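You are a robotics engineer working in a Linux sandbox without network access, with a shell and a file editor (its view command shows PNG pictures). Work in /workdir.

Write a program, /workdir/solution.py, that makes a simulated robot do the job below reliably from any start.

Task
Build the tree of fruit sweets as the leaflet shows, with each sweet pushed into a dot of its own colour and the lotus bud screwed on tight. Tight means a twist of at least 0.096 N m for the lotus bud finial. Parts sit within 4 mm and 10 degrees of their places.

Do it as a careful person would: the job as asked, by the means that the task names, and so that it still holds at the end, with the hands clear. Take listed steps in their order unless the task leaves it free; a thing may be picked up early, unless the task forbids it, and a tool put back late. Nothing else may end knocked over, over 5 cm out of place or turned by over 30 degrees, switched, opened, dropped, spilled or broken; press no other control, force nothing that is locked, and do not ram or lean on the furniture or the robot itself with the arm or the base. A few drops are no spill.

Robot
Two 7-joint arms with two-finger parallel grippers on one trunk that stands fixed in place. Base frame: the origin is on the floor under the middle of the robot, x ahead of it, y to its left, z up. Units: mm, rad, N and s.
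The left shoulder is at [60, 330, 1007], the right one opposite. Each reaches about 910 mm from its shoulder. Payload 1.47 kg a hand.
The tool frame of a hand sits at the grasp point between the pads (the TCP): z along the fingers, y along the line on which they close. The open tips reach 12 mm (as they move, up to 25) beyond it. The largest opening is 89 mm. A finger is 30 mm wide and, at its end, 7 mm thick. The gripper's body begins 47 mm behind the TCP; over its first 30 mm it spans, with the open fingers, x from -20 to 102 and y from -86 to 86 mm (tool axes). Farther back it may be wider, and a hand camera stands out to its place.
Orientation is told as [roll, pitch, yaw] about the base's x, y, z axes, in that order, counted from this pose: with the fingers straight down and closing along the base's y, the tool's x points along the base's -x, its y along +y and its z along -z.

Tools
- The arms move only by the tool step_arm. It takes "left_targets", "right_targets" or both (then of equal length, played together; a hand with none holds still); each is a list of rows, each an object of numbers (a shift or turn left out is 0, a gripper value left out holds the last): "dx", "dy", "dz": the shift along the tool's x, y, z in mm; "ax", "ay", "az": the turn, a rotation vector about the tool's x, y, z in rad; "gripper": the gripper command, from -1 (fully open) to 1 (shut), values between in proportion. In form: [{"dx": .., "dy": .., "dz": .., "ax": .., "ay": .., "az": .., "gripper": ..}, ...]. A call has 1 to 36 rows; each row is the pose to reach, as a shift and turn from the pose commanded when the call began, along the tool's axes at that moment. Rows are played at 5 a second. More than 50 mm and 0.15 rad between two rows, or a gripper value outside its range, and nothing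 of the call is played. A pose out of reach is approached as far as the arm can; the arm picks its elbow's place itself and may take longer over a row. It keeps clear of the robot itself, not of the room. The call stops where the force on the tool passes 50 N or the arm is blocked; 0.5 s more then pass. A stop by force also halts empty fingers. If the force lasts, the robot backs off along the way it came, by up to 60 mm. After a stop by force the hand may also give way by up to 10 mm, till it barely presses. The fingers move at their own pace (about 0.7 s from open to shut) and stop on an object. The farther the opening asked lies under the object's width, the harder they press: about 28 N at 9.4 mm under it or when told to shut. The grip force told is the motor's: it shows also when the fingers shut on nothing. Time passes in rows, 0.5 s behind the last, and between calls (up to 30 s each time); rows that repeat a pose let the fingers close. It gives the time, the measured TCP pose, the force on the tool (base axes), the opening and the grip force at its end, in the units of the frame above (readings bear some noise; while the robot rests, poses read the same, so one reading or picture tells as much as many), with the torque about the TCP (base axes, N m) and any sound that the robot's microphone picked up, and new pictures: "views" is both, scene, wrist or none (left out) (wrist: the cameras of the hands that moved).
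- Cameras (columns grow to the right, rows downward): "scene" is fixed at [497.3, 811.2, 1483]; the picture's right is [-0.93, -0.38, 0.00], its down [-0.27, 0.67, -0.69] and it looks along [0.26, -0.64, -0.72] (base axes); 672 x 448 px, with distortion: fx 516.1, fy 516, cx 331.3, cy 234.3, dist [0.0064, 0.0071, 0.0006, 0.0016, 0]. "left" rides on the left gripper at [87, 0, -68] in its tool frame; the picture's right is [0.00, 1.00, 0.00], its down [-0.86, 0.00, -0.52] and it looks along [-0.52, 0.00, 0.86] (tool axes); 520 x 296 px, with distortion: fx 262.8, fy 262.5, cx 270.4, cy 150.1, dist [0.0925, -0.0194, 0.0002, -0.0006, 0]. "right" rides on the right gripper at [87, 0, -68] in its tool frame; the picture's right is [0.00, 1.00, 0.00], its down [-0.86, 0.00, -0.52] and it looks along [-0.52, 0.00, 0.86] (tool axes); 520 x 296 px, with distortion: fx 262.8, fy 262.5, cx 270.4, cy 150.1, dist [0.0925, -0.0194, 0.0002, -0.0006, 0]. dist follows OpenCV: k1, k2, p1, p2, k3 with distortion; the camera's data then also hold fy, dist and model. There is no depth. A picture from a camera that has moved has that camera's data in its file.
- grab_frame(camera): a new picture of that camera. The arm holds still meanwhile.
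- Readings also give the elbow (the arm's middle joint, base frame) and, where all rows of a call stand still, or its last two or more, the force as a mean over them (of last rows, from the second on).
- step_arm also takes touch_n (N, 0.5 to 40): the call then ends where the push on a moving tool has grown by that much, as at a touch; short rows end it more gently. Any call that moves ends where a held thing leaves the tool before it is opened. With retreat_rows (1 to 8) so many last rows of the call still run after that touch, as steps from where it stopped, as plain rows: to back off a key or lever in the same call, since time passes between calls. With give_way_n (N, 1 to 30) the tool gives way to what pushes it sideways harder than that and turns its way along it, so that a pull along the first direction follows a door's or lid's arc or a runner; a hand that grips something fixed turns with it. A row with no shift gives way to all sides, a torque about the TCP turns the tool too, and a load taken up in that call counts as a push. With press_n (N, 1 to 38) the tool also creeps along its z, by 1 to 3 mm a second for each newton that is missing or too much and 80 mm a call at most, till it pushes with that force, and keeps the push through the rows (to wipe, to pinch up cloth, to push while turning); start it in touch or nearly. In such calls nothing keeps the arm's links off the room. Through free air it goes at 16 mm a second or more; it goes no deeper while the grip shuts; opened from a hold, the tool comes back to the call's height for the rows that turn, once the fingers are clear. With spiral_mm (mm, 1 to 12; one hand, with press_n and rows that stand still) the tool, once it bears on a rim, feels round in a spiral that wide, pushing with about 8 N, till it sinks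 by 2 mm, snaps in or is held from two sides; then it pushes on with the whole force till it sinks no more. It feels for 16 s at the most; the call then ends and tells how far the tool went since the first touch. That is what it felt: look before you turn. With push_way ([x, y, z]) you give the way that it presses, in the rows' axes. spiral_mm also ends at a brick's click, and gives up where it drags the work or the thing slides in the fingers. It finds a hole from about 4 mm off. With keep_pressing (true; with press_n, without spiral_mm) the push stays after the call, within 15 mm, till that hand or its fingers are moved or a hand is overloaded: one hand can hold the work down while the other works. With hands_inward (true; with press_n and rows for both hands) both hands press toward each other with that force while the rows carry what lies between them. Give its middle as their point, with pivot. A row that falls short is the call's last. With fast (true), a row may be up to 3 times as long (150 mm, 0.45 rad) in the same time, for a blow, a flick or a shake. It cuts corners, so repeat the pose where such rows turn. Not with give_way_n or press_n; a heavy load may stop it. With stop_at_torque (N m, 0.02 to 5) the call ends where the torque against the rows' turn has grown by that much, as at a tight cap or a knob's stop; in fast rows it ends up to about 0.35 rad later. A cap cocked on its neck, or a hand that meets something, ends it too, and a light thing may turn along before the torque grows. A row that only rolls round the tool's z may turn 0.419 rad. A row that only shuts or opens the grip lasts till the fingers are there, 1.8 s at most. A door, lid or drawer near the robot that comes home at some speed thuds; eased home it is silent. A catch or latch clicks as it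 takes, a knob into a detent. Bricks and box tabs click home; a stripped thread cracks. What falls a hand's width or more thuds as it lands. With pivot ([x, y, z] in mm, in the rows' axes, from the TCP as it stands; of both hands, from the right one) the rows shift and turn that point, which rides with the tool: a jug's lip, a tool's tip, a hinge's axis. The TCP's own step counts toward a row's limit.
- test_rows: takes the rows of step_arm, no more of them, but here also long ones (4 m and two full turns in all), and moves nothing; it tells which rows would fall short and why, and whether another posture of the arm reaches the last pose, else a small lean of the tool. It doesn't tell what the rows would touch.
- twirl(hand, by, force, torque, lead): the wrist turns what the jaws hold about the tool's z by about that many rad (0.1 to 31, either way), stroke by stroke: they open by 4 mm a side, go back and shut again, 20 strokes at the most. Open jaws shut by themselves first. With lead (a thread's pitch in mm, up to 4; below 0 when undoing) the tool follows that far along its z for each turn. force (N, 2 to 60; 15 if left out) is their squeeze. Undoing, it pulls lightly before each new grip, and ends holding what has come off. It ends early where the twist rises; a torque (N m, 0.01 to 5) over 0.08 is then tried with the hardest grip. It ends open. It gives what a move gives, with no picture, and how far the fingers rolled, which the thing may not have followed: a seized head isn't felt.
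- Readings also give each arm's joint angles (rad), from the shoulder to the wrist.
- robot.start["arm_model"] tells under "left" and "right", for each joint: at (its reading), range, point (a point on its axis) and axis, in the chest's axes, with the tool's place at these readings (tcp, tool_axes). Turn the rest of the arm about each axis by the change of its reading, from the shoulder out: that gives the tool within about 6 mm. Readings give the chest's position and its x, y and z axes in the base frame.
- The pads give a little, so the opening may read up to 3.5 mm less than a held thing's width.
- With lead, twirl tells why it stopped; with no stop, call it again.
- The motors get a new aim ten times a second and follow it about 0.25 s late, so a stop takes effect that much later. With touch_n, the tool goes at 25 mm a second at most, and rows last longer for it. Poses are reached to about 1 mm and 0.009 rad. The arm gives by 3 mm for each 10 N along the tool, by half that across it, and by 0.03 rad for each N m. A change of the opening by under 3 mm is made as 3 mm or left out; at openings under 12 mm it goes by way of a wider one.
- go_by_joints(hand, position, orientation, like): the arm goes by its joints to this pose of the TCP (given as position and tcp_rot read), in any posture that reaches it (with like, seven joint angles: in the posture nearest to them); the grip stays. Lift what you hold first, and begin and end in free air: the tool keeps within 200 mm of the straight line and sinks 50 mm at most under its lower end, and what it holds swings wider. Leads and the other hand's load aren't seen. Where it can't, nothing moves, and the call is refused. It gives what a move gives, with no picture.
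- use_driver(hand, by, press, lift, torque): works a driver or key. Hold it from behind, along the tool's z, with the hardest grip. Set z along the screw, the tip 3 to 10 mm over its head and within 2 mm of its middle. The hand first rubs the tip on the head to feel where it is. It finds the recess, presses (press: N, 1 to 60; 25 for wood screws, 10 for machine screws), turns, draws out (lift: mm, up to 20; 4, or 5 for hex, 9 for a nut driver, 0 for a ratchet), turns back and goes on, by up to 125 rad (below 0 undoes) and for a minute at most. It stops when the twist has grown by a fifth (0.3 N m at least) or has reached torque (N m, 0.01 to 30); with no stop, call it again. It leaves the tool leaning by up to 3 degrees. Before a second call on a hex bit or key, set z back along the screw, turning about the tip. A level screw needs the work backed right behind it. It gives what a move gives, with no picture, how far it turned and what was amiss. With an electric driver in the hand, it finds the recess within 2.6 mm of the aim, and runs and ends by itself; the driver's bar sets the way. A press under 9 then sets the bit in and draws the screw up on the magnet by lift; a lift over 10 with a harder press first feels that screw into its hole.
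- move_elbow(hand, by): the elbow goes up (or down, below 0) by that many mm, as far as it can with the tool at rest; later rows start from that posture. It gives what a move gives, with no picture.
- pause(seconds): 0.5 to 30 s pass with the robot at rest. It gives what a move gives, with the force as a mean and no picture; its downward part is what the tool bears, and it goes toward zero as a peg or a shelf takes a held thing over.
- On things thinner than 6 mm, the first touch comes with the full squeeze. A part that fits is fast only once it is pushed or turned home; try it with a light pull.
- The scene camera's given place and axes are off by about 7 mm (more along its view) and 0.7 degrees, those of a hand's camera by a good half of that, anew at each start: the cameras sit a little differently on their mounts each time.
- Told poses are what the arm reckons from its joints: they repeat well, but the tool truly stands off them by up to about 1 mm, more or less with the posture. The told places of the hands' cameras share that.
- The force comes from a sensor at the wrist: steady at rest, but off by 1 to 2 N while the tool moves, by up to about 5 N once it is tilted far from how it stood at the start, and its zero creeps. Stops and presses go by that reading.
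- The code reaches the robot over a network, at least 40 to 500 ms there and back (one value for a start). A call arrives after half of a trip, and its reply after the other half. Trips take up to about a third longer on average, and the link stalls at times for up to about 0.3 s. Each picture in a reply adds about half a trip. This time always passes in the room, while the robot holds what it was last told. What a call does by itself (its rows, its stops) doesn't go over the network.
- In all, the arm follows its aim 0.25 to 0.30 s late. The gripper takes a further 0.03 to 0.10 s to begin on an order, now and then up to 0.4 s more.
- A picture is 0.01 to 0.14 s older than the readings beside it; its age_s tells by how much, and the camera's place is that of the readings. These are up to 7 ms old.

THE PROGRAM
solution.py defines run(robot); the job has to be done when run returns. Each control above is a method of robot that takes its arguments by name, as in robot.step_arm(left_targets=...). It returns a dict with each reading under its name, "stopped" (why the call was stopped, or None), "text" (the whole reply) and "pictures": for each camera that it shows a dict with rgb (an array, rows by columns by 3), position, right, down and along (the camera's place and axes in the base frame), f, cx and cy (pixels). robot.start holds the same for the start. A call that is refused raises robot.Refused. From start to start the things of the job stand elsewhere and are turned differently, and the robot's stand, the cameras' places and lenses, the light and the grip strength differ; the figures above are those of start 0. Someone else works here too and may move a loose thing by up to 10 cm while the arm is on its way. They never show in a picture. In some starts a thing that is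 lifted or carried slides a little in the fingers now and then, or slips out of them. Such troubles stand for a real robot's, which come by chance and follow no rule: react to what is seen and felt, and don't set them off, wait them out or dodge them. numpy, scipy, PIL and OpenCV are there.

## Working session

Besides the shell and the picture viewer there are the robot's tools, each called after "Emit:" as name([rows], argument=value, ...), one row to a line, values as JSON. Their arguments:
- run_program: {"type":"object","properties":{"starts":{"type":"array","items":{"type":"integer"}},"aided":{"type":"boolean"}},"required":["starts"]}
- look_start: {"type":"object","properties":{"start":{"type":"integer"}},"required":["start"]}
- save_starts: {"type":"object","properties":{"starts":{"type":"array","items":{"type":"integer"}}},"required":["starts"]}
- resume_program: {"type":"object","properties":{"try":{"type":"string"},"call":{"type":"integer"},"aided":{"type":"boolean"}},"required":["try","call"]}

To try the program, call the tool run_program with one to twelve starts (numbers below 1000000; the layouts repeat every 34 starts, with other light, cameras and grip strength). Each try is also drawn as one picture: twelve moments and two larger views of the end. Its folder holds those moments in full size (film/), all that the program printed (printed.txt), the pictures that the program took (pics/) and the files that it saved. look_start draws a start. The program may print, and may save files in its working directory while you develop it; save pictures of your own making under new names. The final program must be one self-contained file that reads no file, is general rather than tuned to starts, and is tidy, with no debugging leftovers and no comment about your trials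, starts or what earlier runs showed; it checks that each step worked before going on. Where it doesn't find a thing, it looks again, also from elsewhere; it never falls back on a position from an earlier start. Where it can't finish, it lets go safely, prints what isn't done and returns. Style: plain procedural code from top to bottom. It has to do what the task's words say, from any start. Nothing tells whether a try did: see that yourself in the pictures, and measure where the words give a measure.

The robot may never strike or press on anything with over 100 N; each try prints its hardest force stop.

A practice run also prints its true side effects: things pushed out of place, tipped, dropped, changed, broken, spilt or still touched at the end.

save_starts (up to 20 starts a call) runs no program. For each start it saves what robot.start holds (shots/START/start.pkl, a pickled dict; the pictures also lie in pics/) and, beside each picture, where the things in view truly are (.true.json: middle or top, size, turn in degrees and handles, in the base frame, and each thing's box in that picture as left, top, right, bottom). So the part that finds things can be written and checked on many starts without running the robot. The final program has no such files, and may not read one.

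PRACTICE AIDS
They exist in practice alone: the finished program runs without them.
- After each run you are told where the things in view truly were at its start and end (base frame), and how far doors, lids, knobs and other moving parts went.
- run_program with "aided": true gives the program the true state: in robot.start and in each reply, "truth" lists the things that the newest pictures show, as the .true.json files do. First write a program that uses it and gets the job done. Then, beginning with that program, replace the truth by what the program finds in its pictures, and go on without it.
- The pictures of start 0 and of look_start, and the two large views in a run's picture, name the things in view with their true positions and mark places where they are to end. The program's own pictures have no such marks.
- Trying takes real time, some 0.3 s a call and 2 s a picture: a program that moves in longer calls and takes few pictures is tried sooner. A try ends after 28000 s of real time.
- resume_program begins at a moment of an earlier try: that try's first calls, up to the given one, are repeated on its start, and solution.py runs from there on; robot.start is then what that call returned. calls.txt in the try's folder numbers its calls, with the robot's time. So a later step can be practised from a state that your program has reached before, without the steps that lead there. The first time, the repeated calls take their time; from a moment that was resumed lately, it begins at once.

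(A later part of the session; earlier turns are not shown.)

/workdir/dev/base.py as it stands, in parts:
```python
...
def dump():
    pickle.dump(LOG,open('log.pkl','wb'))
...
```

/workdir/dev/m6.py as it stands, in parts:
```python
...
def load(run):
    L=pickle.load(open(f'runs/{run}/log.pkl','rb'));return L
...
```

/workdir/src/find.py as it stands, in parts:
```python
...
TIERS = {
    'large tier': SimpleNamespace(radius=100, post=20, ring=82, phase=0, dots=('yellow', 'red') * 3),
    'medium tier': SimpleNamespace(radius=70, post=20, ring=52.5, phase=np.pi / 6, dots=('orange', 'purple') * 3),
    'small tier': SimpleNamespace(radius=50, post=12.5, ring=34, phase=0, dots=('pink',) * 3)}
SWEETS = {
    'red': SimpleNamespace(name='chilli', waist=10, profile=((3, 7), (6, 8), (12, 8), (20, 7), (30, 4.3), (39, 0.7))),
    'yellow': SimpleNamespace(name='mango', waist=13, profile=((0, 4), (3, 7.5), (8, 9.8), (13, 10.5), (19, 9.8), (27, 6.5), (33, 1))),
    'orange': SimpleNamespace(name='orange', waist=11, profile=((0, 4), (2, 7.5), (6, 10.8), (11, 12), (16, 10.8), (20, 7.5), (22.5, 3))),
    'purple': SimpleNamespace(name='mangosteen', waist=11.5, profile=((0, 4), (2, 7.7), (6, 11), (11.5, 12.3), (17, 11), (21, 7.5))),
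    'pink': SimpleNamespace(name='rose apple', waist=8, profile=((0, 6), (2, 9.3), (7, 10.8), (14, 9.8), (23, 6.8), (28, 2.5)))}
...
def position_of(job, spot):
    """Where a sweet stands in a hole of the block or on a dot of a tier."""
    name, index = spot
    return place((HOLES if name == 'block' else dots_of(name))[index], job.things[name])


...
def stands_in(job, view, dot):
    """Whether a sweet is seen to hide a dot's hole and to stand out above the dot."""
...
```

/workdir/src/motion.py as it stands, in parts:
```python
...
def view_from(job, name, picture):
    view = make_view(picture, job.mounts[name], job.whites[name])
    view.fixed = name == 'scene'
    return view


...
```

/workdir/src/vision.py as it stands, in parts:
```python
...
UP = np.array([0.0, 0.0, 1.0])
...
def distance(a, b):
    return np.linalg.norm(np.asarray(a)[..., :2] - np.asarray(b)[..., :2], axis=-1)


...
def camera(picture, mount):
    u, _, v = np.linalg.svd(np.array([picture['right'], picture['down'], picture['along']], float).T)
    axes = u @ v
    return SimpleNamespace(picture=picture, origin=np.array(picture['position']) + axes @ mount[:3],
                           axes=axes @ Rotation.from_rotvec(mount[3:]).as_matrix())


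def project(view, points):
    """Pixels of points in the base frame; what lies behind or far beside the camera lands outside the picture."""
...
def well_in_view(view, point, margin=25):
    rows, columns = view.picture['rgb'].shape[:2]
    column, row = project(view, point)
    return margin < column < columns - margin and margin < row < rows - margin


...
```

```bash
cd /workdir; cat src/job.py; cat dev/build.py dev/wrap.py dev/inject.py dev/d1.py
```

```text
from motion import *
#--
LEVELS = {name: TABLE + PLATE_HEIGHT + POST * index for index, name in enumerate(TIERS)}
GOOD_MATCH, GOOD_FIT = 0.6, 0.5
STUD, THREAD_TURNS, TIGHT = POST + 6.7, 6.0, 0.15


def name_of(kind):
    return SWEETS[kind].name if kind in SWEETS else kind


def spot_thing(job, view, name):
    """Score and rough pose of a thing anywhere in a view."""
    pattern, turns = pattern_of(job, name)
    known = job.things.get(name, np.array([0, 0, TABLE, 0]))
    allowed = None
    if name == 'bud':
        prints = footprints(job, ['bud'])
        allowed = lambda grid: np.float32(room_at(grid, prints) > 8)
    score, pose = best_match(view, pattern, known[2], turns, allowed)
    if pose is not None and name != 'block':
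        pose[3] = known[3] + (wrap(pose[3] - known[3], THIRD) if name in TIERS else 0)
    return score, pose


def note_pose(job, name, pose):
    """Takes a thing's new pose; the parts of the tree move together."""
    old = job.things[name].copy()
    for part in job.tree if name in job.tree else [name]:
        job.things[part] = job.things[part] + (pose - old) * [1, 1, 0, 1]


def view_of(job, hand, target, turn, tilt, span=300.0):
    """A view of a place from a hand that stands well above it, turned so far from the way in which its arm points."""
    heading = bearing(hand, target) + turn
    stop = within_reach(hand, target[:3] - attitude(heading, tilt) @ (CAMERA_PLACE + span * CAMERA_AXIS), heading, tilt)
    for attempt in range(2):
        stop = within_reach(hand, *raised(stop, max(0, safe_height(job, stop, 30) - stop[0][2])))
    if job.holding:
        haul(job, stop)
    else:
        travel(job, hand, stop, 89)
    return look(job, hand)


def views_round(job, place, span=300.0):
    """New views, one after the other: three of a place from different sides, then of the whole table."""
    hand = job.holding.hand if job.holding else HANDS[int(place[1] < 0)]
    inward = np.sign(-SHOULDERS[hand][1])
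    for turn, tilt in ((0.0, 0.45), (-1.3 * inward, 0.1), (1.3 * inward, 0.1)):
        yield view_of(job, hand, place, turn, tilt, span)
    yield look(job, 'scene')
    for y in (550, 300, 50, -200):
        if not job.holding:
            yield view_of(job, HANDS[y < 0], np.array([700.0, y, TABLE]), 0.0, 0.5, 420)


def close_views(job, hand, place):
    """The hand's present view, and then up to three more of a place."""
    return itertools.chain([look(job, hand)], itertools.islice(views_round(job, place), 3))


def locate(job, name):
    """Finds a thing that is not seen where it was thought to be, and measures it."""
    for view in views_round(job, job.things[name]):
        if view.fixed:
            score, pose = spot_thing(job, view, name)
            if score < GOOD_MATCH:
                continue
            note_pose(job, name, pose)
            view = next(views_round(job, pose))
        if measured_in(job, view, name):
            return
    raise Stuck(f'the {name} is nowhere to be seen')


def find_fallen(job, kind, near):
    """Foot point and turn of a thing that has fallen, from close views of what shows its colour out of place."""
    cells = table_grid(6, 11.0).reshape(-1, 3)
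    cells = cells[cells[:, 0] < job.layout[:, 0].max() + 90]
    places = np.vstack([cells[distance(cells, solid) < solid[2]] + solid[3] * UP for solid in solids(job) if solid[2] > 19])
    for view in views_round(job, near):
        strays = stray_map(job, view, kind)
        for attempt in range(2):
            shown = sample(strays, project(view, places)[None])[0]
            if shown.max() < 0.4:
                break
            spot = places[(np.minimum(shown, 0.8) - 0.001 * np.linalg.norm(places - view.origin, axis=1)).argmax()]
            views = list(itertools.islice(views_round(job, spot, 190 + 1.6 * radius_of(kind)), 3))
            score, foot, turn = fit_loose(job, views, kind, spot)
            if score > GOOD_FIT:
                return foot, turn
            places = places[np.linalg.norm(project(view, places) - project(view, spot), axis=1) > 25]
    raise Stuck(f'the {name_of(kind)} has fallen out of sight')


def measured_in(job, view, name):
    """Takes a thing's exact pose from a view; False if it is not clearly seen there."""
    pose, clear = measure(job, view, name, job.things[name])
    if not clear:
        score, rough = spot_thing(job, view, name)
        if score > GOOD_MATCH:
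            pose, clear = measure(job, view, name, rough)
    if clear:
        note_pose(job, name, pose)
    return clear


def unmoved(job, name, old):
    return distance(job.things[name], old) < 10 and abs(wrap(job.things[name][3] - old[3])) < 0.1


def survey(job):
    """Finds every part and tells the sweets by their colours."""
    views = [view_from(job, name, picture) for name, picture in job.robot.start['pictures'].items()]
    for hand in HANDS:
        park(job, hand)
    for name in ('pedestal', *TIERS, 'block', 'bud'):
        found, fresh = [(*spot_thing(job, view, name), view) for view in views], views_round(job, np.array([700.0, 200.0, TABLE]))
        while max(score for score, _, _ in found) < GOOD_MATCH:
            views.append(next(fresh, None))
            if views[-1] is None:
                raise Stuck(f'the {name} is nowhere to be seen')
            found.append((*spot_thing(job, views[-1], name), views[-1]))
        job.things[name] = max(found, key=lambda match: match[0] + 0.15 * (not match[2].fixed))[1]
    job.layout = footprints(job)
    for view in itertools.chain(views, views_round(job, job.things['block'])):
        score, pose = spot_thing(job, view, 'block')
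        votes = sweet_colours(view, pose)
        ranked = np.sort(votes)
        if (np.bincount(votes.argmax(1), minlength=len(SWEETS)) == 3).all() and (ranked[:, -1] > 0.12 + 1.3 * ranked[:, -2]).all():
            job.things['block'] = pose
            job.sweets = {('block', index): list(SWEETS)[kind] for index, kind in enumerate(votes.argmax(1))}
            return
    raise Stuck('the sweets in the block cannot be told apart')


def calibrate(job, hand):
    """Finds how a hand's camera sits on its mount by turning the hand over the large tier's dots."""
    name = 'large tier'
    for attempt in range(3):
        centre = job.things[name][:3]
        position = within_reach(hand, centre + 150 * UP - 25 * heading_vector(bearing(hand, centre)), 0.0, 0.0)[0]
        pictures = []
        for turn in (2.4, 1.2, 0.0, -1.2):
            travel(job, hand, (position, bearing(hand, position) - turn * np.sign(SHOULDERS[hand][1]), 0.0), 89)
            pictures.append(look(job, hand).picture)
        seen = []
        for picture, part in itertools.product(pictures, TIERS):
            view = view_from(job, hand, picture)
            score, pose = spot_thing(job, view, part)
            if score > 0.3 and distance(pose, job.things[part]) < 45:
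                pose = measure(job, view, part, pose)[0]
                seen += [(picture, part, point, pixel) for point, pixel in sightings(job, view, part, pose, 4)]
        parts = sorted({part for _, part, _, _ in seen})

        def unpack(x):
            return x[:6] * [5, 5, 5, 0.008, 0.008, 0.008], {
                part: job.things[part] + np.insert(x[6 + 3 * k:9 + 3 * k], 2, 0) * [40, 40, 0, 0.5] for k, part in enumerate(parts)}

        def errors(x):
            mount, poses = unpack(x)
            views = {id(picture): camera(picture, mount) for picture in pictures}
            return np.r_[np.ravel([project(views[id(picture)], place(point, poses[part])) - pixel
                                   for picture, part, point, pixel in seen]), 0.4 * x]

        fit = least_squares(errors, np.zeros(6 + 3 * len(parts)), loss='soft_l1', f_scale=0.6)
        good = np.hypot(*fit.fun[:2 * len(seen)].reshape(-1, 2).T) < 2
        if len({id(mark[0]) for mark, fits in zip(seen, good) if fits}) >= 3 and good.sum() >= 9 and good.mean() > 0.85:
            job.mounts[hand], poses = unpack(fit.x)
            for part, pose in poses.items():
                note_pose(job, part, pose)
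            return
        locate(job, name)
    raise Stuck(f'the {hand} camera cannot be calibrated')


def approach(job, name, make_plan):
    """Brings the open hand over a thing, planning anew whenever it turns out to stand elsewhere."""
    checked = False
    for attempt in range(6):
        plan, old = make_plan(), job.things[name].copy()
        if plan.cost < np.inf:
            hover(job, plan, position_of(job, plan.hole) if name == 'block' else old)
            plan.view = look(job, plan.hand)
            seen = measured_in(job, plan.view, name)
            if (seen or checked) and unmoved(job, name, old):
                return plan
            if seen:
                continue
        elif checked:
            break
        locate(job, name)
        checked = True
    raise Stuck(f'no hand can get at the {name}')


def plan_part(job, hands, name, target, **limits):
    return plan_move(hands, name, job.things[name], target, solids(job, [name]), **limits)


def confirmed(job, hand, name, pose):
    """Whether a part is seen where it has just been put; only then its place is noted."""
    job.things[name] = pose.copy()
    if any(measured_in(job, view, name) for view in close_views(job, hand, pose)) and distance(job.things[name], pose) < 9:
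        return True
    del job.things[name]
    return False


def deliver(job, plan, seat_of, depth, touch, tries):
    """Carries the held thing to its seat on the tree and lowers it home; the hand ends empty either way."""
    top, old = job.tree[-1], job.things[job.tree[-1]].copy()
    arrived = haul(job, raised(tool_at(plan, seat_of(), plan.put), plan.hover))
    if arrived and plan.kind not in TIERS and plan.tilt < 1:
        seen = measured_in(job, look(job, plan.hand), top)
        if not seen:
            locate(job, top)
        if not (seen and unmoved(job, top, old)):
            arrived = haul(job, raised(tool_at(plan, seat_of(), plan.put), plan.hover))
    home = arrived and settle(job, plan, seat_of(), depth, touch, tries)
    if job.holding and not home:
        put_away(job)
    else:
        let_go(job, plan)
    return home


def plant(job, plan, dot):
    """Pushes the held sweet into a dot and sees whether it stands there."""
    deliver(job, plan, lambda: position_of(job, dot), PIN, 6, search(4.3))
    foot = position_of(job, dot)
    if distance(aim_of(job, plan.hand)[0], foot) < 45 and any(stands_in(job, view, dot) for view in close_views(job, plan.hand, foot)):
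        job.sweets[dot] = plan.kind
    return dot in job.sweets


def free_dots(job, name, colours=SWEETS):
    return [(name, index) for index, colour in enumerate(TIERS[name].dots) if colour in colours and (name, index) not in job.sweets]


def note_if_standing(job, kind, foot, turn, dots):
    """Notes a part that stands on the table, or a sweet that stands in a hole."""
    ahead, _, axis = turn.as_matrix().T
    if kind not in SWEETS:
        if axis[2] > (0.995 if kind in TIERS else 0.95) and foot[2] < TABLE + 7:
            job.things[kind] = np.array([*foot[:2], TABLE, np.arctan2(ahead[1], ahead[0]) * (kind in TIERS)])
        return kind in job.things
    for spot in dots + [('block', index) for index in range(len(HOLES))]:
        if spot not in job.sweets and axis[2] > 0.9 and np.linalg.norm(position_of(job, spot) - foot) < 6:
            job.sweets[spot] = kind
            return True
    return False


def recover(job, plan):
    """Finds a thing that has slipped or would not go home, and stands it up: a part on the table, a sweet in a dot."""
    kind = plan.kind
    dots = free_dots(job, job.tree[-1], [kind]) if kind in SWEETS else []
    for attempt in range(6):
        near = np.r_[aim_of(job, plan.hand)[0][:2], TABLE]
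        foot, turn = find_fallen(job, kind, near)
        if note_if_standing(job, kind, foot, turn, dots):
            return
        if dots:
            locate(job, job.tree[-1])
        plan = plan_fallen(job, kind, foot, turn, dots)
        if plan.cost == np.inf:
            raise Stuck(f'no hand can get at the fallen {name_of(kind)}')
        hover(job, plan, plan.source)
        if not take(job, plan, plan.source):
            continue
        if not plan.dot:
            set_down(job, plan, plan.target)
        elif plant(job, plan, plan.dot):
            return park(job, plan.hand)
    raise Stuck(f'the fallen {name_of(kind)} cannot be stood up')


def move_aside(job, name, site):
    """Stands the small tier or the bud out of the way of the pedestal and of the tree."""
    way = [(*point[:2], PLATE_RADIUS) for point in np.linspace(site, job.things['pedestal'][:3], 8)] + [(*site[:2], 100)]
    berth = free_place(job, 'left', job.things[name], radius_of(name), np.vstack([footprints(job, [name]), way]))
    plan = approach(job, name, lambda: plan_part(job, ['left'], name, berth))
    if take(job, plan, job.things[name]):
        pose = job.things.pop(name)
        set_down(job, plan, berth)
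        if not confirmed(job, 'left', name, np.r_[berth, pose[3] + plan.put - plan.pick]):
            recover(job, plan)


def approach_peg(job, site):
    """Brings the open hand over the pedestal's peg, square to one of its sides."""
    def make_plan():
        sides = job.things['pedestal'][3] + np.pi / 6 + np.arange(-6, 7) * np.pi / 3
        return plan_part(job, ['left'], 'pedestal', site, picks=sides, turns=np.zeros(1))

    for attempt in range(4):
        plan = approach(job, 'pedestal', make_plan)
        pose = job.things['pedestal']
        turn, clear = peg_turn(plan.view, pose)
        if clear < 0.25:
            turn, clear = peg_turn(view_of(job, 'left', pose[:3] + PLATE_HEIGHT * UP, attempt - 1.0, 0.3, 200), pose)
        change = wrap(turn - pose[3], THIRD) * (clear > 0.25)
        pose[3] += change
        if clear > 0.25 and abs(change) < 0.12:
            plan.pick += change
            hover(job, plan, pose)
            return plan
    raise Stuck("the pedestal's peg cannot be made out")


def stand_pedestal(job):
    """Step 1: the pedestal is slid to where both arms can work on it."""
    job.tree = []
    for attempt in range(8):
        site = choose_site(job)
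        in_the_way = [name for name, need in BERTHS.items() if distance(site, job.things[name]) < need - 10]
        if in_the_way and attempt < 5:
            move_aside(job, in_the_way[0], site)
            continue
        plan = approach_peg(job, site)
        pose = job.things['pedestal']
        if distance(pose, site) < 14:
            job.tree = ['pedestal']
            return
        if take(job, plan, pose):
            way = pose[:3], choose_route(job, plan, pose[:3], site), site
            go(job, 'left', *[tool_at(plan, np.r_[foot[:2], TABLE + 2], plan.pick) for foot in way], step=12)
            pose[:2] = (aim_of(job, 'left')[0] - tool_at(plan, np.zeros(3), plan.pick)[0])[:2]
            let_go(job, plan)
    raise Stuck('the pedestal does not get to its place')


def stack_tier(job, name):
    """Steps 2, 4 and 6: a tier goes onto the three-sided peg at the top of the tree."""
    below = job.tree[-1]
    tries = np.insert(search(2), 7, [(0, 0, 0.1), (0, 0, -0.1)], 0)

    def seat_of():
        return np.r_[job.things[below][:2], LEVELS[name]]

    def make_plan():
        turns = wrap(job.things[below][3] - job.things[name][3], THIRD) + np.arange(-3, 4) * THIRD
        return plan_part(job, ['left'] if below == 'pedestal' else HANDS, name, seat_of(), turns=turns)

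    for attempt in range(6):
        plan = approach(job, name, make_plan)
        if not take(job, plan, job.things[name]):
            continue
        turn = job.things.pop(name)[3] - plan.pick
        plan.put += wrap(job.things[below][3] - turn - plan.put, THIRD)
        if deliver(job, plan, seat_of, PEG, 14, tries) and confirmed(job, plan.hand, name, np.r_[seat_of(), turn + plan.put]):
            job.tree.append(name)
            return
        recover(job, plan)
        if below == 'pedestal':
            stand_pedestal(job)
        else:
            locate(job, below)
    raise Stuck(f'the {name} does not go onto its peg')


def plan_sweet(job, dot):
    """The best way to bring any sweet of the dot's colour to it."""
    colour, plans = TIERS[dot[0]].dots[dot[1]], []
    for hole in [spot for spot, its in job.sweets.items() if its == colour and spot[0] == 'block']:
        plans.append(plan_move(HANDS, colour, position_of(job, hole), position_of(job, dot), solids(job, [hole])))
        plans[-1].hole = hole
    return min(plans, key=lambda plan: plan.cost)


def fill_tier(job, name):
    """Steps 3, 5 and 7: a sweet goes into each dot of its colour, last into those that are easiest to get at."""
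    for attempt in range(len(TIERS[name].dots) + 8):
        dots = free_dots(job, name)
        if not dots:
            return
        dot = max(dots, key=lambda dot: distance(position_of(job, dot), SHOULDERS['right']))
        plan = approach(job, 'block', lambda: plan_sweet(job, dot))
        if take(job, plan, position_of(job, plan.hole)):
            del job.sweets[plan.hole]
            if not plant(job, plan, dot):
                recover(job, plan)
    raise Stuck(f'the sweets do not go into the {name}')


def tighten(job, plan, seat):
    """Turns the bud on the stud until it is tight at the end of its thread; False if it does not stand there."""
    heading, turns = bearing('left', seat), 0.0
    travel(job, 'left', (seat + 57 * UP, heading, 0.0), plan.opening)
    go(job, 'left', (seat + 27 * UP, heading, 0.0), step=10)
    grip(job, 'left', 0)
    if abs(opening_of(job, 'left') - plan.width) > 4:
        let_go(job, plan)
        return False
    by = 2 * np.pi
    for attempt in range(16):
        go(job, 'left', (seat + (27 - np.clip(turns, 0, THREAD_TURNS)) * UP, heading, 0.0), step=10, opening=42)
        job.reply = job.robot.twirl(hand='left', by=by, force=20, torque=TIGHT, lead=1.0 if by > 0 else -1.0)
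        take_bearings(job, 'left')
        turns += np.sign(by) * abs(job.reply['fingers rolled']) / (2 * np.pi)
        stiff = by > 0 and 'torque asked for' in str(job.reply['stopped'])
        if stiff and turns > THREAD_TURNS - 1.5:
            let_go(job, plan)
            return True
        by = -np.pi if stiff else 2 * np.pi
    let_go(job, plan)
    raise Stuck('the bud does not get tight')


def screw_bud(job):
    """Step 8: the bud goes onto the stud and is turned tight."""
    def seat_of():
        return job.things['small tier'][:3] + STUD * UP

    for attempt in range(6):
        plan = approach(job, 'bud', lambda: plan_part(job, ['left'], 'bud', seat_of()))
        if not take(job, plan, job.things['bud']):
            continue
        del job.things['bud']
        if deliver(job, plan, seat_of, 6, 6, search(2)):
            job.things['bud'] = np.r_[seat_of(), 0]
            if tighten(job, plan, seat_of()):
                return
            del job.things['bud']
        recover(job, plan)
    raise Stuck('the bud does not go onto its stud')


def run(robot):
    job = SimpleNamespace(robot=robot, reply=robot.start, things={}, sweets={}, tree=[], aims={}, holding=None, working=None,
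                          mounts={name: np.zeros(6) for name in robot.start['pictures']},
                          whites={name: table_white(picture) for name, picture in robot.start['pictures'].items()})
    for hand in HANDS:
        take_bearings(job, hand)
    try:
        survey(job)
        calibrate(job, 'left')
        stand_pedestal(job)
        for name in TIERS:
            stack_tier(job, name)
            if name == 'large tier':
                calibrate(job, 'right')
            fill_tier(job, name)
        screw_bud(job)
        print('Done: the tree is built and the bud is tight.')
    except (Stuck, robot.Refused) as trouble:
        missing = [name for name in TIERS if name not in job.tree] + ['the tightened bud']
        print(f'Not done: {trouble}. Missing from the tree: {", ".join(missing)} and',
              sum(len(free_dots(job, name)) for name in TIERS), 'sweets.')
    with contextlib.suppress(robot.Refused):
        if job.holding:
            put_away(job)
        if job.working:
            park(job, job.working)
import sys,os
parts=[open('/workdir/src/vision.py').read().rstrip('\n')]
for n in('find','plan','motion','job'):
    parts.append(open(f'/workdir/src/{n}.py').read().split('#--\n',1)[1].rstrip('\n'))
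s='\n\n\n'.join(parts)+'\n'
for f in sys.argv[1:]: s+=open(f'/workdir/dev/{f}.py').read()
open('/workdir/solution.py','w').write(s);compile(s,'solution.py','exec')


# ---- development wrapper
import pickle, time, traceback, copy
np.set_printoptions(suppress=True, precision=1, linewidth=220)
LOG = []
DEV = SimpleNamespace(job=None, t0=time.time(), n=0, drop=False, fits=[])
def _truth(r):
    return r.get('truth') or []
def _state(j):
    return None if j is None else copy.deepcopy(dict(things=j.things, sweets=j.sweets, mounts=j.mounts, tree=j.tree, layout=getattr(j, 'layout', None), whites=j.whites,
        holding=j.holding and SimpleNamespace(**{k: v for k, v in vars(j.holding).items() if k != 'view'})))
class Spy:
    def __init__(s, robot): s.r = robot; s.start = robot.start; s.Refused = robot.Refused; LOG.append(('start', {}, robot.start, None))
    def __getattr__(s, name):
        def call(**kw):
            j = DEV.job
            r = getattr(s.r, name)(**kw); DEV.n += 1
            LOG.append((name, kw, r, _state(j)))
            if name != 'grab_frame':
                h = kw.get('hand') or ('left' if 'left_targets' in kw else 'right')
                rows = kw.get(h + '_targets', [])
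                print(f"  #{DEV.n} {r['time']:.1f} {h[0]} {len(rows)}", np.array(r[h + '_position']), np.degrees(r[h + '_tcp_rot']), 'F', r[h + '_force'], 'T', r[h + '_ft_torque'][2], 'w', r[h + '_gripper_width'], r[h + '_grasp_force'], 'touch' if 'touch_n' in kw else '', (r['stopped'] or '')[:90], *[l[:150] for l in r['text'].split('\n') if l.startswith(('sound', 'heard', 'micro', 'note', 'fingers rolled')) or 'out of reach' in l])
            else:
                print(f"  #{DEV.n} look", kw['camera'], *[f"[{t['name']} {t['centre']} yaw {t['yaw']} tilt {t['tilt']} foot {t['foot_top_z'][0]}]" for t in _truth(r) if t['tilt'] > 1 or j is not None and j.holding is not None and np.linalg.norm(np.array(t['centre']) - tool_pose(j, j.holding.hand)[0]) < 36])
            return r
        return call
def _trace(name, after=None):
    f = globals()[name]
    def g(job, *a, **k):
        DEV.job = job; t0 = time.process_time()
        print(f'> {name}', *[x for x in a if isinstance(x, (str, tuple))], f'real {time.time() - DEV.t0:.0f}')
        out = f(job, *a, **k)
        DEV.cpu = time.process_time() - t0
        if after: after(job, out, *a)
        return out
    globals()[name] = g
def _cmp(job, name):
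    T = _truth(LOG[-1][2]); p = job.things.get(name)
    if p is None: return ''
    if name == 'block':
        e = [np.array(min(T, key=lambda t: distance(t['centre'], position_of(job, s)))['centre'][:2]) - position_of(job, s)[:2] for s in job.sweets if s[0] == 'block' and T]
        e = [x for x in e if np.hypot(*x) < 15]
        return f'{p[:3]} {np.degrees(p[3]):.1f} err {-np.mean(e, 0) if e else None}'
    t = [t for t in T if name.split()[0] in t['name']]
    return f'{p[:3]} {np.degrees(p[3]):.1f}' + (f" err {p[:2] - t[0]['centre'][:2]} {(np.degrees(p[3]) - t[0]['yaw'] - 30) % 120 - 60:.1f} foot {t[0]['foot_top_z'][0]}" if t else '')
def _fit(job, out, views, kind, near):
    u = out[2].apply(UP); DEV.fits.append((DEV.n, kind, near))
    print(f'  = fit {kind} {out[0]:.2f} near', near, 'foot', out[1], f'way {np.degrees(np.arctan2(u[1], u[0])):.0f} lean {np.degrees(np.arccos(u[2])):.0f} cpu {DEV.cpu:.1f}')
def _pf(job, p, *a):
    print('  = plan', f'cost {p.cost:.1f} cpu {DEV.cpu:.1f}', p.cost < np.inf and f'{p.hand} pick {np.degrees(p.pick):.0f} tilt {np.degrees(p.tilt - p.lean):.0f} put {np.degrees(p.put):.0f} tilt {np.degrees(p.tilt):.0f} bite {p.bite:.1f} hold {p.hold} open {p.opening} to {p.dot} {p.target}')
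for _n in ('survey', 'stand_pedestal', 'stack_tier', 'screw_bud', 'move_aside', 'approach_peg', 'find_fallen', 'put_away', 'set_down'):
    _trace(_n)
_trace('recover', lambda job, out, plan: print('  = recovered', plan.kind))
_trace('plant', lambda job, out, plan, dot: print('  = planted', out, plan.kind))
_trace('fit_loose', _fit)
_trace('plan_fallen', _pf)
_trace('calibrate', lambda job, out, hand: print('  mount', job.mounts[hand] * [1, 1, 1, 1e3, 1e3, 1e3]))
_trace('measured_in', lambda job, out, view, name: print('  =', out, _cmp(job, name)))
_trace('locate', lambda job, out, name, *a: print('  located', name, job.things[name]))
_trace('settle', lambda job, out, plan, *a: print('  = settle', out, plan.kind, plan.hand, f'tilt {np.degrees(plan.tilt):.0f}'))
_run = run
def run(robot):
    import sys, re
    out, sys.stdout = sys.stdout, open('dev.txt', 'w', buffering=1)
    try: _run(Spy(robot))
    except Exception: traceback.print_exc(file=sys.stdout)
    finally:
        print('real', round(time.time() - DEV.t0), 'calls', DEV.n); pickle.dump(LOG, open('log.pkl', 'wb')); pickle.dump(DEV.fits, open('fits.pkl', 'wb'))
        sys.stdout = out
        print(*[l[:110] for l in open('dev.txt').read().split('\n') if re.match('Done|Not|real|Trace|\\w+Error|\\w*Refused|! ', l)][:12], sep='\n')


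# ---- development: lets things go on purpose, to practise the recovery
DEV.skip, DEV.done, DEV.rng = set(), {}, None
_go, _recover, _free = go, recover, free_dots
def go(job, hand, *stops, step=45.0, **options):
    plan = job.holding
    if DEV.rng is None and 'bud' in job.things: DEV.rng = np.random.default_rng(int(job.things['bud'][0] * 10 + job.things['bud'][1]))
    if plan and step == 30 and not hasattr(plan, 'source') and not hasattr(plan, 'tossed'):
        plan.tossed = True
        count = DEV.done.get(plan.kind, 0)
        if count < (2 if plan.kind in SWEETS else 1) and DEV.rng.random() < DROPS.get(plan.kind, DROPS['sweet']):
            DEV.done[plan.kind] = count + 1
            robot = job.robot
            def step_arm(**kw):
                rows = kw[hand + '_targets']; k = int(DEV.rng.integers(0, len(rows)) * DROPS['share'])
                rows = rows[:k + 3]; rows[k]['gripper'] = 1 - 2 * (plan.width + 16) / 89
                robot.step_arm(**{hand + '_targets': rows})
                r = dict(robot.step_arm(**{hand + '_targets': [{'dz': 0.0}] * 3})); r['stopped'] = 'the held thing left the tool'
                print('INJECT', plan.kind, k, r[hand + '_position'])
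                return r
            job.robot = SimpleNamespace(step_arm=step_arm)
            try: return _go(job, hand, *stops, step=step, **options)
            finally: job.robot = robot
    return _go(job, hand, *stops, step=step, **options)
def free_dots(job, name, colours=SWEETS):
    return [d for d in _free(job, name, colours) if d not in DEV.skip]
def recover(job, plan):
    try: _recover(job, plan)
    except Stuck as trouble:
        if plan.kind not in SWEETS: raise
        print('! ', trouble)
        if job.holding: put_away(job)
        DEV.skip.add(max(free_dots(job, job.tree[-1], [plan.kind]), key=lambda dot: distance(position_of(job, dot), SHOULDERS['right'])))

DROPS = {'large tier': 0.4, 'medium tier': 0.4, 'small tier': 0.4, 'bud': 1.0, 'pedestal': 0, 'sweet': 0.5, 'share': 1.0}
```

```bash
cd /workdir; ls dev runs; cat dev/lp.py dev/t11.py dev/t12.py dev/ed.py; grep -c "" runs/015_start*/dev.txt; grep -h "= planted" runs/015_start*/dev.txt | sort | uniq -c
```

```text
dev:
base.py
build.py
cal0.pkl
cam.py
coarse.pkl
col.py
col2.py
colours.pkl
corr0.npy
d1.py
data.py
dr.py
drop.py
e1.py
e2.py
e3.py
e4.py
e5.py
e6.py
ed.py
inject.py
jl.py
lp.py
m1.py
m2.py
m3.py
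m4.py
m5.py
m6.py
m7.py
m8.py
m9.py
mont.py
sh.py
sl.py
t1.py
t10.py
t11.py
t12.py
t2.py
t3.py
t4.py
t5.py
t6.py
t7.py
t8.py
t9.py
tilt.py
tr.py
wrap.py

runs:
003_start8
004_start0
005_start0
006_start0
007_start0
008_start0
009_start0
010_start1
010_start14
010_start5
010_start9
011_start0
011_start1
011_start10
011_start11
011_start2
011_start3
011_start4
011_start5
011_start6
011_start7
011_start8
011_start9
012_start12
012_start13
012_start14
012_start15
012_start16
012_start17
012_start18
012_start19
012_start20
012_start21
012_start22
012_start23
013_start0
013_start3
013_start6
013_start8
014_start0
015_start0
015_start1
015_start10
015_start14
015_start18
015_start2
015_start22
015_start3
015_start4
015_start5
015_start7
015_start9
# usage: lp.py out scale cols run:i,j,k ...
import pickle,sys,numpy as np,cv2
out,scale,cols=sys.argv[1],float(sys.argv[2]),int(sys.argv[3]); ims=[]
for a in sys.argv[4:]:
    run,idx=a.split(':'); L=pickle.load(open(f'/workdir/runs/{run}/log.pkl','rb'))
    for i in map(int,idx.split(',')):
        for c,p in L[i][2]['pictures'].items():
            im=cv2.resize(p['rgb'][...,::-1],None,fx=scale*520/p['rgb'].shape[1],fy=scale*296/p['rgb'].shape[0],interpolation=cv2.INTER_CUBIC).copy()
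            cv2.putText(im,f'{run} {i} {c}',(3,12),0,0.42,(0,255,255),1); ims.append(im)
while len(ims)%cols: ims.append(ims[0]*0)
cv2.imwrite(out,np.vstack([np.hstack(ims[k:k+cols]) for k in range(0,len(ims),cols)]))
import pickle,sys,time; sys.path[:0]=['src']
from job import *
ims=[]
for run in ('011_start6','011_start11'):
    L=pickle.load(open(f'runs/{run}/log.pkl','rb')); done=set(); last=None
    for k,(n,kw,r,st) in enumerate(L):
        if n!='grab_frame' or kw['camera']=='scene': continue
        new=[s for s in st['sweets'] if s[0]!='block' and s not in done]
        if new:
            done|=set(new); job=SimpleNamespace(**st); row=[]
            for kk in (last,k):
                cam=L[kk][1]['camera']; v=make_view(L[kk][2]['pictures'][cam],job.mounts[cam],job.whites[cam])
                p=position_of(job,new[0]); x,y=project(v,p+8*UP); R=55
                im=cv2.resize(cv2.getRectSubPix(v.picture['rgb'],(2*R,2*R),(float(x),float(y))),(150,150),interpolation=cv2.INTER_CUBIC)
                d=v.origin-p; cv2.putText(im,f'{np.degrees(np.arctan2(np.hypot(*d[:2]),d[2])):.0f}',(3,12),0,0.45,(0,255,255),1); row.append(im)
            ims.append(np.hstack(row))
        last=k
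cv2.imwrite('/tmp/a.png',np.vstack([np.hstack(ims[k:k+5]) for k in range(0,len(ims)-4,5)])[...,::-1])
import pickle,sys,time; sys.path[:0]=['src']
from job import *
np.set_printoptions(suppress=True,precision=1,linewidth=220)
L=pickle.load(open('runs/011_start6/log.pkl','rb'))
sts=[e[3] for e in L if e[3] and len(e[3]['things'])==6]
layout=footprints(SimpleNamespace(**sts[0]))
rng=np.random.default_rng(0)
for want,kinds in (('large tier',['red','yellow']),('medium tier',['orange','purple'])):
    st=[s for s in sts if s['tree'] and s['tree'][-1]==want][-8]; job=SimpleNamespace(**st); job.layout=layout; job.holding=None
    print(want,{k:v for k,v in job.things.items()})
    for kind in kinds+['bud']:
        j=SimpleNamespace(**vars(job)); j.things={k:v for k,v in job.things.items() if k!=kind}
        dots=[min([(want,i) for i,c in enumerate(TIERS[want].dots) if c==kind],key=lambda d:distance(position_of(j,d),SHOULDERS['right']))] if kind in SWEETS else []
        j.sweets={k:v for k,v in job.sweets.items() if k not in dots}
        for n in range(6):
            while True:
                c=np.array([rng.uniform(530,830),rng.uniform(-300,560),TABLE+radius_of(kind)])
                if room_at(c,footprints(j))>radius_of(kind)+5: break
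            lean={'red':[91],'yellow':[88,106],'orange':[90,61],'purple':[90,62,133],'bud':[86]}[kind]; lean=np.radians(rng.choice(lean)); way=rng.uniform(-3.14,3.14)
            turn=Rotation.from_euler('yz',[lean,way]); foot=c-grasp_of(kind).height*turn.apply(UP)
            t0=time.time(); p=plan_fallen(j,kind,foot,turn,dots)
            print(kind,c,f'room {room_at(c,footprints(j)):.0f} way {np.degrees(way):.0f} lean {np.degrees(lean):.0f}',f'cost {p.cost:.1f} {time.time()-t0:.1f}s', p.cost < np.inf and f'{p.hand} pick {np.degrees(p.pick):.0f}/{np.degrees(p.tilt - p.lean):.0f} put {np.degrees(p.put):.0f}/{np.degrees(p.tilt):.0f} bite {p.bite:.1f} ac {p.hold[0]} open {p.opening:.0f} to {p.dot or p.target}')
def sub(p,*pairs):
    s=open(p).read()
    for old,new in zip(pairs[::2],pairs[1::2]):
        assert s.count(old)==1,(p,old,s.count(old))
        s=s.replace(old,new)
    open(p,'w').write(s)
def swap(p,start,end,new):
    s=open(p).read(); a=s.index(start); b=s.index(end,a+1) if end else len(s)
    open(p,'w').write(s[:a]+new+s[b:])
runs/015_start0/dev.txt:694
runs/015_start1/dev.txt:92
runs/015_start10/dev.txt:595
runs/015_start14/dev.txt:494
runs/015_start18/dev.txt:987
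runs/015_start2/dev.txt:1589
runs/015_start22/dev.txt:140
runs/015_start3/dev.txt:707
runs/015_start4/dev.txt:464
runs/015_start5/dev.txt:145
runs/015_start7/dev.txt:349
runs/015_start9/dev.txt:50
      5   = planted False orange
      2   = planted False pink
      9   = planted False purple
     20   = planted False red
     13   = planted False yellow
      4   = planted True orange
      1   = planted True pink
     11   = planted True red
     18   = planted True yellow
```

```bash
cd /workdir; python - <<'E'
import pickle,sys
from types import SimpleNamespace
L=pickle.load(open('runs/015_start2/log.pkl','rb'))
for i,(n,k,r,s) in enumerate(L):
    if n=='grab_frame' and i>100:
        print(i,k,r.keys()); print(r['truth'][:3]); print(s['things'],s['sweets']); break
E
grep -n -B14 -A6 "= planted False" runs/015_start3/dev.txt | cut -c1-200 | head -80
```

```text
109 {'camera': 'left'} dict_keys(['stopped', 'text', 'taken', 'truth', 'pictures'])
[{'name': 'gold pedestal', 'centre': [604.0, 169.0, 752.0], 'size': [134.0, 134.0, 65.0], 'yaw': -68.0, 'tilt': 0, 'foot_top_z': [720.0, 785.0]}, {'name': 'large leaf tier', 'centre': [604.0, 169.0, 808.0], 'size': [200.0, 200.0, 73.0], 'yaw': -66.0, 'tilt': 0, 'foot_top_z': [772.0, 845.0]}, {'name': 'mango sweet', 'centre': [633.0, -61.0, 751.0], 'size': [22.0, 22.0, 47.0], 'yaw': -94.0, 'tilt': 0, 'foot_top_z': [728.0, 775.0]}]
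{'pedestal': array([6.03209556e+02, 1.69790702e+02, 7.20000000e+02, 4.19209140e-01]), 'medium tier': array([ 8.28274961e+02, -5.46133028e+01,  7.20000000e+02,  5.22536108e-02]), 'small tier': array([5.89792166e+02, 3.32873073e+02, 7.20000000e+02, 8.58626151e-02]), 'block': array([ 629.26475146, -103.56423261,  720.        ,    6.21170848]), 'bud': array([594., 437., 720.,   0.]), 'large tier': array([6.02955468e+02, 1.69746137e+02, 7.72000000e+02, 4.19509631e-01])} {('block', 0): 'purple', ('block', 1): 'yellow', ('block', 2): 'purple', ('block', 4): 'pink', ('block', 5): 'orange', ('block', 6): 'red', ('block', 7): 'pink', ('block', 8): 'yellow', ('block', 9): 'orange', ('block', 10): 'red', ('block', 11): 'pink', ('block', 12): 'red', ('block', 13): 'purple', ('block', 14): 'orange'}
103-> plant ('large tier', 0) real 352
104-  #74 144.8 l 4 [560.4 -68.6 789.5] [  0.    0.  107.1] F [0.3, 0.1, 0.3] T -0.01 w 19.6 22.9  
105-  #75 149.8 l 21 [664.4 136.  850.6] [  0.1  -0.2 158.6] F [0.2, -0.4, 0.5] T -0.02 w 37.2 0.0  
106-  #76 151.0 l 3 [664.5 136.9 850.5] [  0.   -0.2 158.6] F [0.2, 0.0, 0.4] T -0.01 w 37.2 0.1  
107-INJECT yellow 18 [664.5, 136.9, 850.5]
108-  #77 152.0 l 1 [664.5 136.9 850.5] [  0.   -0.2 158.6] F [0.4, 0.1, 0.2] T -0.01 w 32.0 0.1  
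109-  #78 153.4 l 4 [664.  136.9 910.2] [  0.   -0.2 158.6] F [0.2, -0.1, 0.1] T -0.01 w 32.0 0.0  
110-  #79 look left [mango sweet [661.0, 138.0, 800.0] yaw -20.0 tilt 105 foot 781.0]
111-  #80 155.2 l 5 [655.8 165.6 987.6] [ -0.1  25.8 164.8] F [0.3, 0.1, 0.4] T -0.01 w 88.8 0.2  
112-  #81 look left [mango sweet [661.0, 138.0, 800.0] yaw -20.0 tilt 105 foot 781.0]
113-  #82 158.4 l 12 [702.  201.6 982.8] [   0.2    5.7 -120.9] F [0.4, 0.1, 0.6] T -0.01 w 88.8 0.1  
114-  #83 look left [mango sweet [661.0, 138.0, 800.0] yaw -20.0 tilt 105 foot 781.0]
115-  #84 163.6 l 22 [675.5 110.4 983.6] [-0.2  5.8 90. ] F [0.1, 0.3, 0.5] T -0.01 w 88.8 0.1  
116-  #85 look left [mango sweet [661.0, 138.0, 800.0] yaw -20.0 tilt 105 foot 781.0]
117:  = planted False yellow
118-> recover real 400
119-> find_fallen yellow real 400
120-  #86 166.5 l 11 [655.2 117.3 921.1] [  0.2  26.  160.2] F [0.2, 0.1, 0.5] T -0.01 w 88.8 0.1  
121-  #87 look left [mango sweet [661.0, 138.0, 800.0] yaw -20.0 tilt 105 foot 781.0]
122-  #88 167.7 l 2 [632.  131.7 905.9] [ -0.1  25.5 160.8] F [0.2, 0.0, 0.0] T -0.01 w 88.8 0.1  
123-  #89 look left [mango sweet [661.0, 138.0, 800.0] yaw -20.0 tilt 105 foot 781.0]
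--
196-  #135 263.8 l 9 [713.9 426.8 745. ] [  -0.3    0.2 -126.7] F [0.2, 0.3, 0.2] T 0.0 w 32.0 0.0 touch 
197-  #136 264.8 l 1 [714.  426.7 745.4] [  -0.2    0.2 -126.7] F [0.2, 0.2, 0.8] T -0.01 w 19.6 22.3  
198-> plant ('large tier', 2) real 667
199-  #137 266.2 l 4 [713.8 427.5 765.7] [  -0.3    0.2 -126.7] F [0.0, 0.6, -0.1] T -0.02 w 19.6 22.3  
200-  #138 271.5 l 23 [578.9 278.  848.6] [  0.4  64.7 178. ] F [0.1, 0.5, 0.1] T -0.08 w 19.6 22.4  
201-  #139 272.5 l 7 [570.9 269.4 848.8] [  0.3  67.9 175. ] F [0.0, 0.5, 0.2] T -0.08 w 19.6 23.1   left hand out of reach, approached as far as the arm can: row 1 (row 1: joint 5 at its end (1 is at
202-  #140 273.4 l 8 [569.8 267.9 848.3] [  0.7  68.8 174.5] F [0.1, 0.8, 0.0] T -0.09 w 19.6 23.3   left hand out of reach, approached as far as the arm can: row 1 (row 1: joint 5 at its end (1 is at
203-> put_away real 697
204-> set_down real 697
205-  #141 274.8 l 4 [569.2 266.6 868.5] [ -0.8  68.6 173.1] F [0.2, 0.6, 0.0] T -0.09 w 19.6 22.2  
206-  #142 278.6 l 15 [706.4 279.2 809.3] [  0.    0.  175.4] F [0.0, 0.5, -0.1] T -0.01 w 19.6 23.0  
207-  #143 284.1 l 23 [707.3 279.7 745.1] [ -0.1   0.  175.4] F [-0.3, 0.4, 0.5] T -0.01 w 19.6 22.9 touch stopped in row 23 (left hand): the force on the tool changed by as much as was asked; the 
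208-  #144 285.1 l 1 [707.3 279.7 745. ] [  0.    0.  175.4] F [-0.1, 0.5, 0.2] T -0.01 w 32.5 0.0  
209-  #145 286.5 l 4 [706.  279.8 805.4] [ -0.1   0.  175.4] F [-0.2, 0.6, 0.2] T -0.01 w 32.5 0.0  
210:  = planted False yellow
211-> find_fallen yellow real 738
212-  #146 288.8 l 8 [685.6 281.8 921.1] [  0.1  25.8 175.8] F [-0.2, 0.6, 0.1] T -0.04 w 88.8 0.1  
213-  #147 look left [mango sweet [700.0, 280.0, 730.0] yaw 89.0 tilt 88 foot 716.0]
214-  #148 290.3 l 3 [690.9 279.8 850.6] [  0.   26.  175.4] F [-0.4, 0.5, 0.1] T -0.04 w 88.8 0.1  
215-  #149 look left [mango sweet [700.0, 280.0, 730.0] yaw 89.0 tilt 88 foot 716.0]
216-  #150 294.5 l 17 [723.5 287.  842.3] [   0.2    5.7 -109.9] F [-0.2, 0.7, 0.0] T -0.01 w 88.8 0.1  
--
290-  #203 396.6 r 14 [ 658.3 -194.7  831.3] [   0.1    9.1 -167.3] F [0.3, 1.1, -0.6] T -0.02 w 26.8 0.1  
291-  #204 look right
292-> measured_in block real 1021
293-  = True [ 608.  -111.1  720. ] 3.6 err [ 0.6 -0.3]
294-  #205 398.1 r 3 [ 658.3 -196.2  809.5] [   0.1    9.1 -167.3] F [0.0, 1.2, -0.4] T -0.03 w 26.8 0.1  
295-  #206 400.6 r 9 [ 658.6 -196.4  771.6] [   0.1    9.1 -167.3] F [0.0, 0.8, -0.3] T -0.01 w 26.8 0.0 touch 
296-  #207 401.6 r 1 [ 658.7 -196.4  771.8] [   0.1    9.2 -167.3] F [0.1, 1.0, 0.2] T -0.02 w 14.8 22.8  
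297-> plant ('large tier', 5) real 1032
298-  #208 403.0 r 4 [ 658.4 -196.3  791.5] [   0.1    9.1 -167.3] F [-0.3, 1.0, -0.5] T -0.02 w 14.8 22.9  
299-  #209 407.4 r 15 [643.2  38.7 838.1] [  -0.2    9.2 -147.9] F [0.0, 0.9, -0.3] T -0.02 w 31.6 0.0  
300-  #210 409.4 r 3 [642.1  38.6 838. ] [  -0.2    9.2 -147.9] F [-0.1, 1.1, -0.3] T -0.02 w 31.6 0.0  
301-INJECT red 12 [642.1, 38.6, 838.0]
302-  #211 410.5 r 1 [642.2  38.7 838.2] [  -0.2    9.3 -148. ] F [0.0, 1.1, -0.3] T -0.02 w 26.8 0.1  
303-  #212 411.9 r 4 [641.7  39.  898.5] [   0.     9.5 -147.9] F [-0.2, 0.9, -0.5] T -0.02 w 26.8 0.1  
304:  = planted False red
305-> recover real 1060
306-> find_fallen red real 1060
307-  #213 415.7 r 15 [ 459.1 -529.7 1046.9] [   0.2    0.3 -147.9] F [-0.2, 0.9, -0.5] T 0.0 w 26.8 0.1  
308-  #214 417.6 r 0 [ 459.9 -530.  1047.3] [ -0.2   0.  153.2] F [-0.2, 1.1, -0.5] T 0.0 w 26.8 0.1  
309-  #215 421.0 l 13 [622.9  47.1 921.7] [  0.1  25.8 153.5] F [-0.3, 0.2, 0.2] T -0.01 w 88.8 0.1  
310-  #216 look left [chilli sweet [666.0, 16.0, 728.0] yaw 70.0 tilt 91 foot 717.0]
--
457-  #320 649.9 r 14 [ 611.  -153.7  832.8] [   0.     9.2 -162.4] F [0.5, 1.3, -0.4] T -0.03 w 27.2 0.1  
458-  #321 look right
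459-> measured_in block real 1569
460-  = True [ 608.  -110.7  720. ] 3.8 err [0.5 0.2]
461-  #322 651.5 r 3 [ 610.8 -154.2  809.6] [   0.     9.2 -162.4] F [0.4, 1.0, -0.3] T -0.03 w 27.2 0.0  
462-  #323 653.9 r 9 [ 611.9 -154.   771.7] [   0.     9.2 -162.4] F [0.1, 1.0, -0.4] T -0.03 w 27.2 0.1 touch 
463-  #324 654.9 r 1 [ 611.9 -154.1  771.8] [   0.     9.2 -162.4] F [0.1, 1.1, -0.3] T -0.03 w 14.8 22.8  
464-> plant ('large tier', 5) real 1578
465-  #325 656.3 r 4 [ 611.9 -153.6  791.2] [   0.     9.2 -162.4] F [0.5, 1.0, -0.6] T -0.03 w 14.8 22.7  
466-  #326 658.8 r 9 [624.3 -57.6 837.1] [  -0.2    8.9 -155.2] F [0.3, 0.8, -0.7] T -0.02 w 31.6 0.1  
467-  #327 660.0 r 3 [624.  -57.8 837.2] [  -0.2    9.  -155.2] F [0.1, 1.1, -0.6] T -0.03 w 31.6 0.0  
468-INJECT red 6 [624.0, -57.8, 837.2]
469-  #328 661.0 r 1 [624.  -57.8 837.2] [  -0.2    9.  -155.2] F [0.1, 1.1, -0.5] T -0.03 w 26.4 0.1  
470-  #329 662.5 r 4 [624.2 -57.7 897.9] [   0.2    9.1 -155.2] F [0.5, 0.9, -0.8] T -0.02 w 26.8 0.0  
```

```bash
cd /workdir; cat > dev/ds1.py <<'E'
# dataset of hand views of dots on the tree's top tier, labelled from the truth
import pickle,sys,glob; sys.path[:0]=['src']
from job import *
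OFF={'red':12.5,'yellow':9.5,'orange':4.5,'purple':5.5,'pink':7}
D=[]
for f in sorted(glob.glob('runs/01[135]_*/log.pkl')):
    L=pickle.load(open(f,'rb')); run=f.split('/')[1]
    for k,(n,kw,r,st) in enumerate(L):
        if n!='grab_frame' or kw['camera']=='scene' or not st or len(st['tree'])<2 or st.get('holding') : continue
        job=SimpleNamespace(**st); cam=kw['camera']; top=job.tree[-1]
        if top not in job.things or not r.get('truth'): continue
        T=r['truth']; tt=[t for t in T if top.split()[0] in t['name']]
        if not tt or distance(tt[0]['centre'],job.things[top])>2.5: continue
        v=camera(r['pictures'][cam],job.mounts[cam]); hand=L[k-1][2].get(cam+'_position')
        if hand is None: continue
        for i,c in enumerate(TIERS[top].dots):
            p=position_of(job,(top,i))
            if not well_in_view(v,p,30) or distance(hand,p)>75: continue
            S=[t for t in T if 'sweet' in t['name'] and np.linalg.norm(np.array(t['centre'])-p-OFF[c]*UP)<30]
            if any(np.linalg.norm(np.array(t['centre'])-p-OFF[c]*UP)<4 and t['tilt']<10 for t in S): lab='in'
            elif S: lab='near'
            elif len(T)<16 or (top,i) not in job.sweets: lab='empty' if len(T)<16 else 'empty?'
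            else: lab='in'
            D.append(dict(run=run,k=k,dot=(top,i),colour=c,lab=lab,st=st,cam=cam,pic=r['pictures'][cam],d=float(distance(hand,p)),h=hand[2]-p[2]))
pickle.dump(D,open('/tmp/ds1.pkl','wb'))
import collections; print(collections.Counter((d['colour'],d['lab']) for d in D))
E
python dev/ds1.py; cat > dev/ds1v.py <<'E'
import pickle,sys; sys.path[:0]=['src']
from job import *
D=pickle.load(open('/tmp/ds1.pkl','rb')); rng=np.random.default_rng(1); rows=[]
for c in SWEETS:
  for labs in (('in',),('empty','empty?','near')):
    S=[d for d in D if d['colour']==c and d['lab'] in labs]; rng.shuffle(S); S=sorted(S[:24],key=lambda d:d['d'])[:11]; row=[]
    for d in S:
        job=SimpleNamespace(**d['st']); v=view_from(job,d['cam'],d['pic']); p=position_of(job,d['dot']); x,y=project(v,p+8*UP); R=45
        im=cv2.resize(cv2.getRectSubPix(v.picture['rgb'],(2*R,2*R),(float(x),float(y))),(110,110),interpolation=cv2.INTER_CUBIC)
        q=(project(v,p)-[x,y])*110/90+55; cv2.circle(im,tuple(int(a) for a in q),1,(255,255,255),-1)
        cv2.putText(im,f"{d['lab']} {int(stands_in(job,v,d['dot']))}",(3,12),0,0.4,(0,255,255),1); row.append(im)
    while len(row)<11: row.append(np.zeros((110,110,3),np.uint8))
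    rows.append(np.hstack(row))
cv2.imwrite('/tmp/a.png',np.vstack(rows)[...,::-1])
E
python dev/ds1v.py && echo ok
```

```text
Counter({('red', 'empty?'): 136, ('yellow', 'empty?'): 113, ('red', 'in'): 97, ('orange', 'empty?'): 89, ('purple', 'in'): 70, ('purple', 'empty?'): 67, ('yellow', 'in'): 65, ('orange', 'in'): 53, ('yellow', 'near'): 21, ('pink', 'empty?'): 13, ('yellow', 'empty'): 4, ('red', 'empty'): 1, ('pink', 'in'): 1, ('pink', 'empty'): 1})
ok
```

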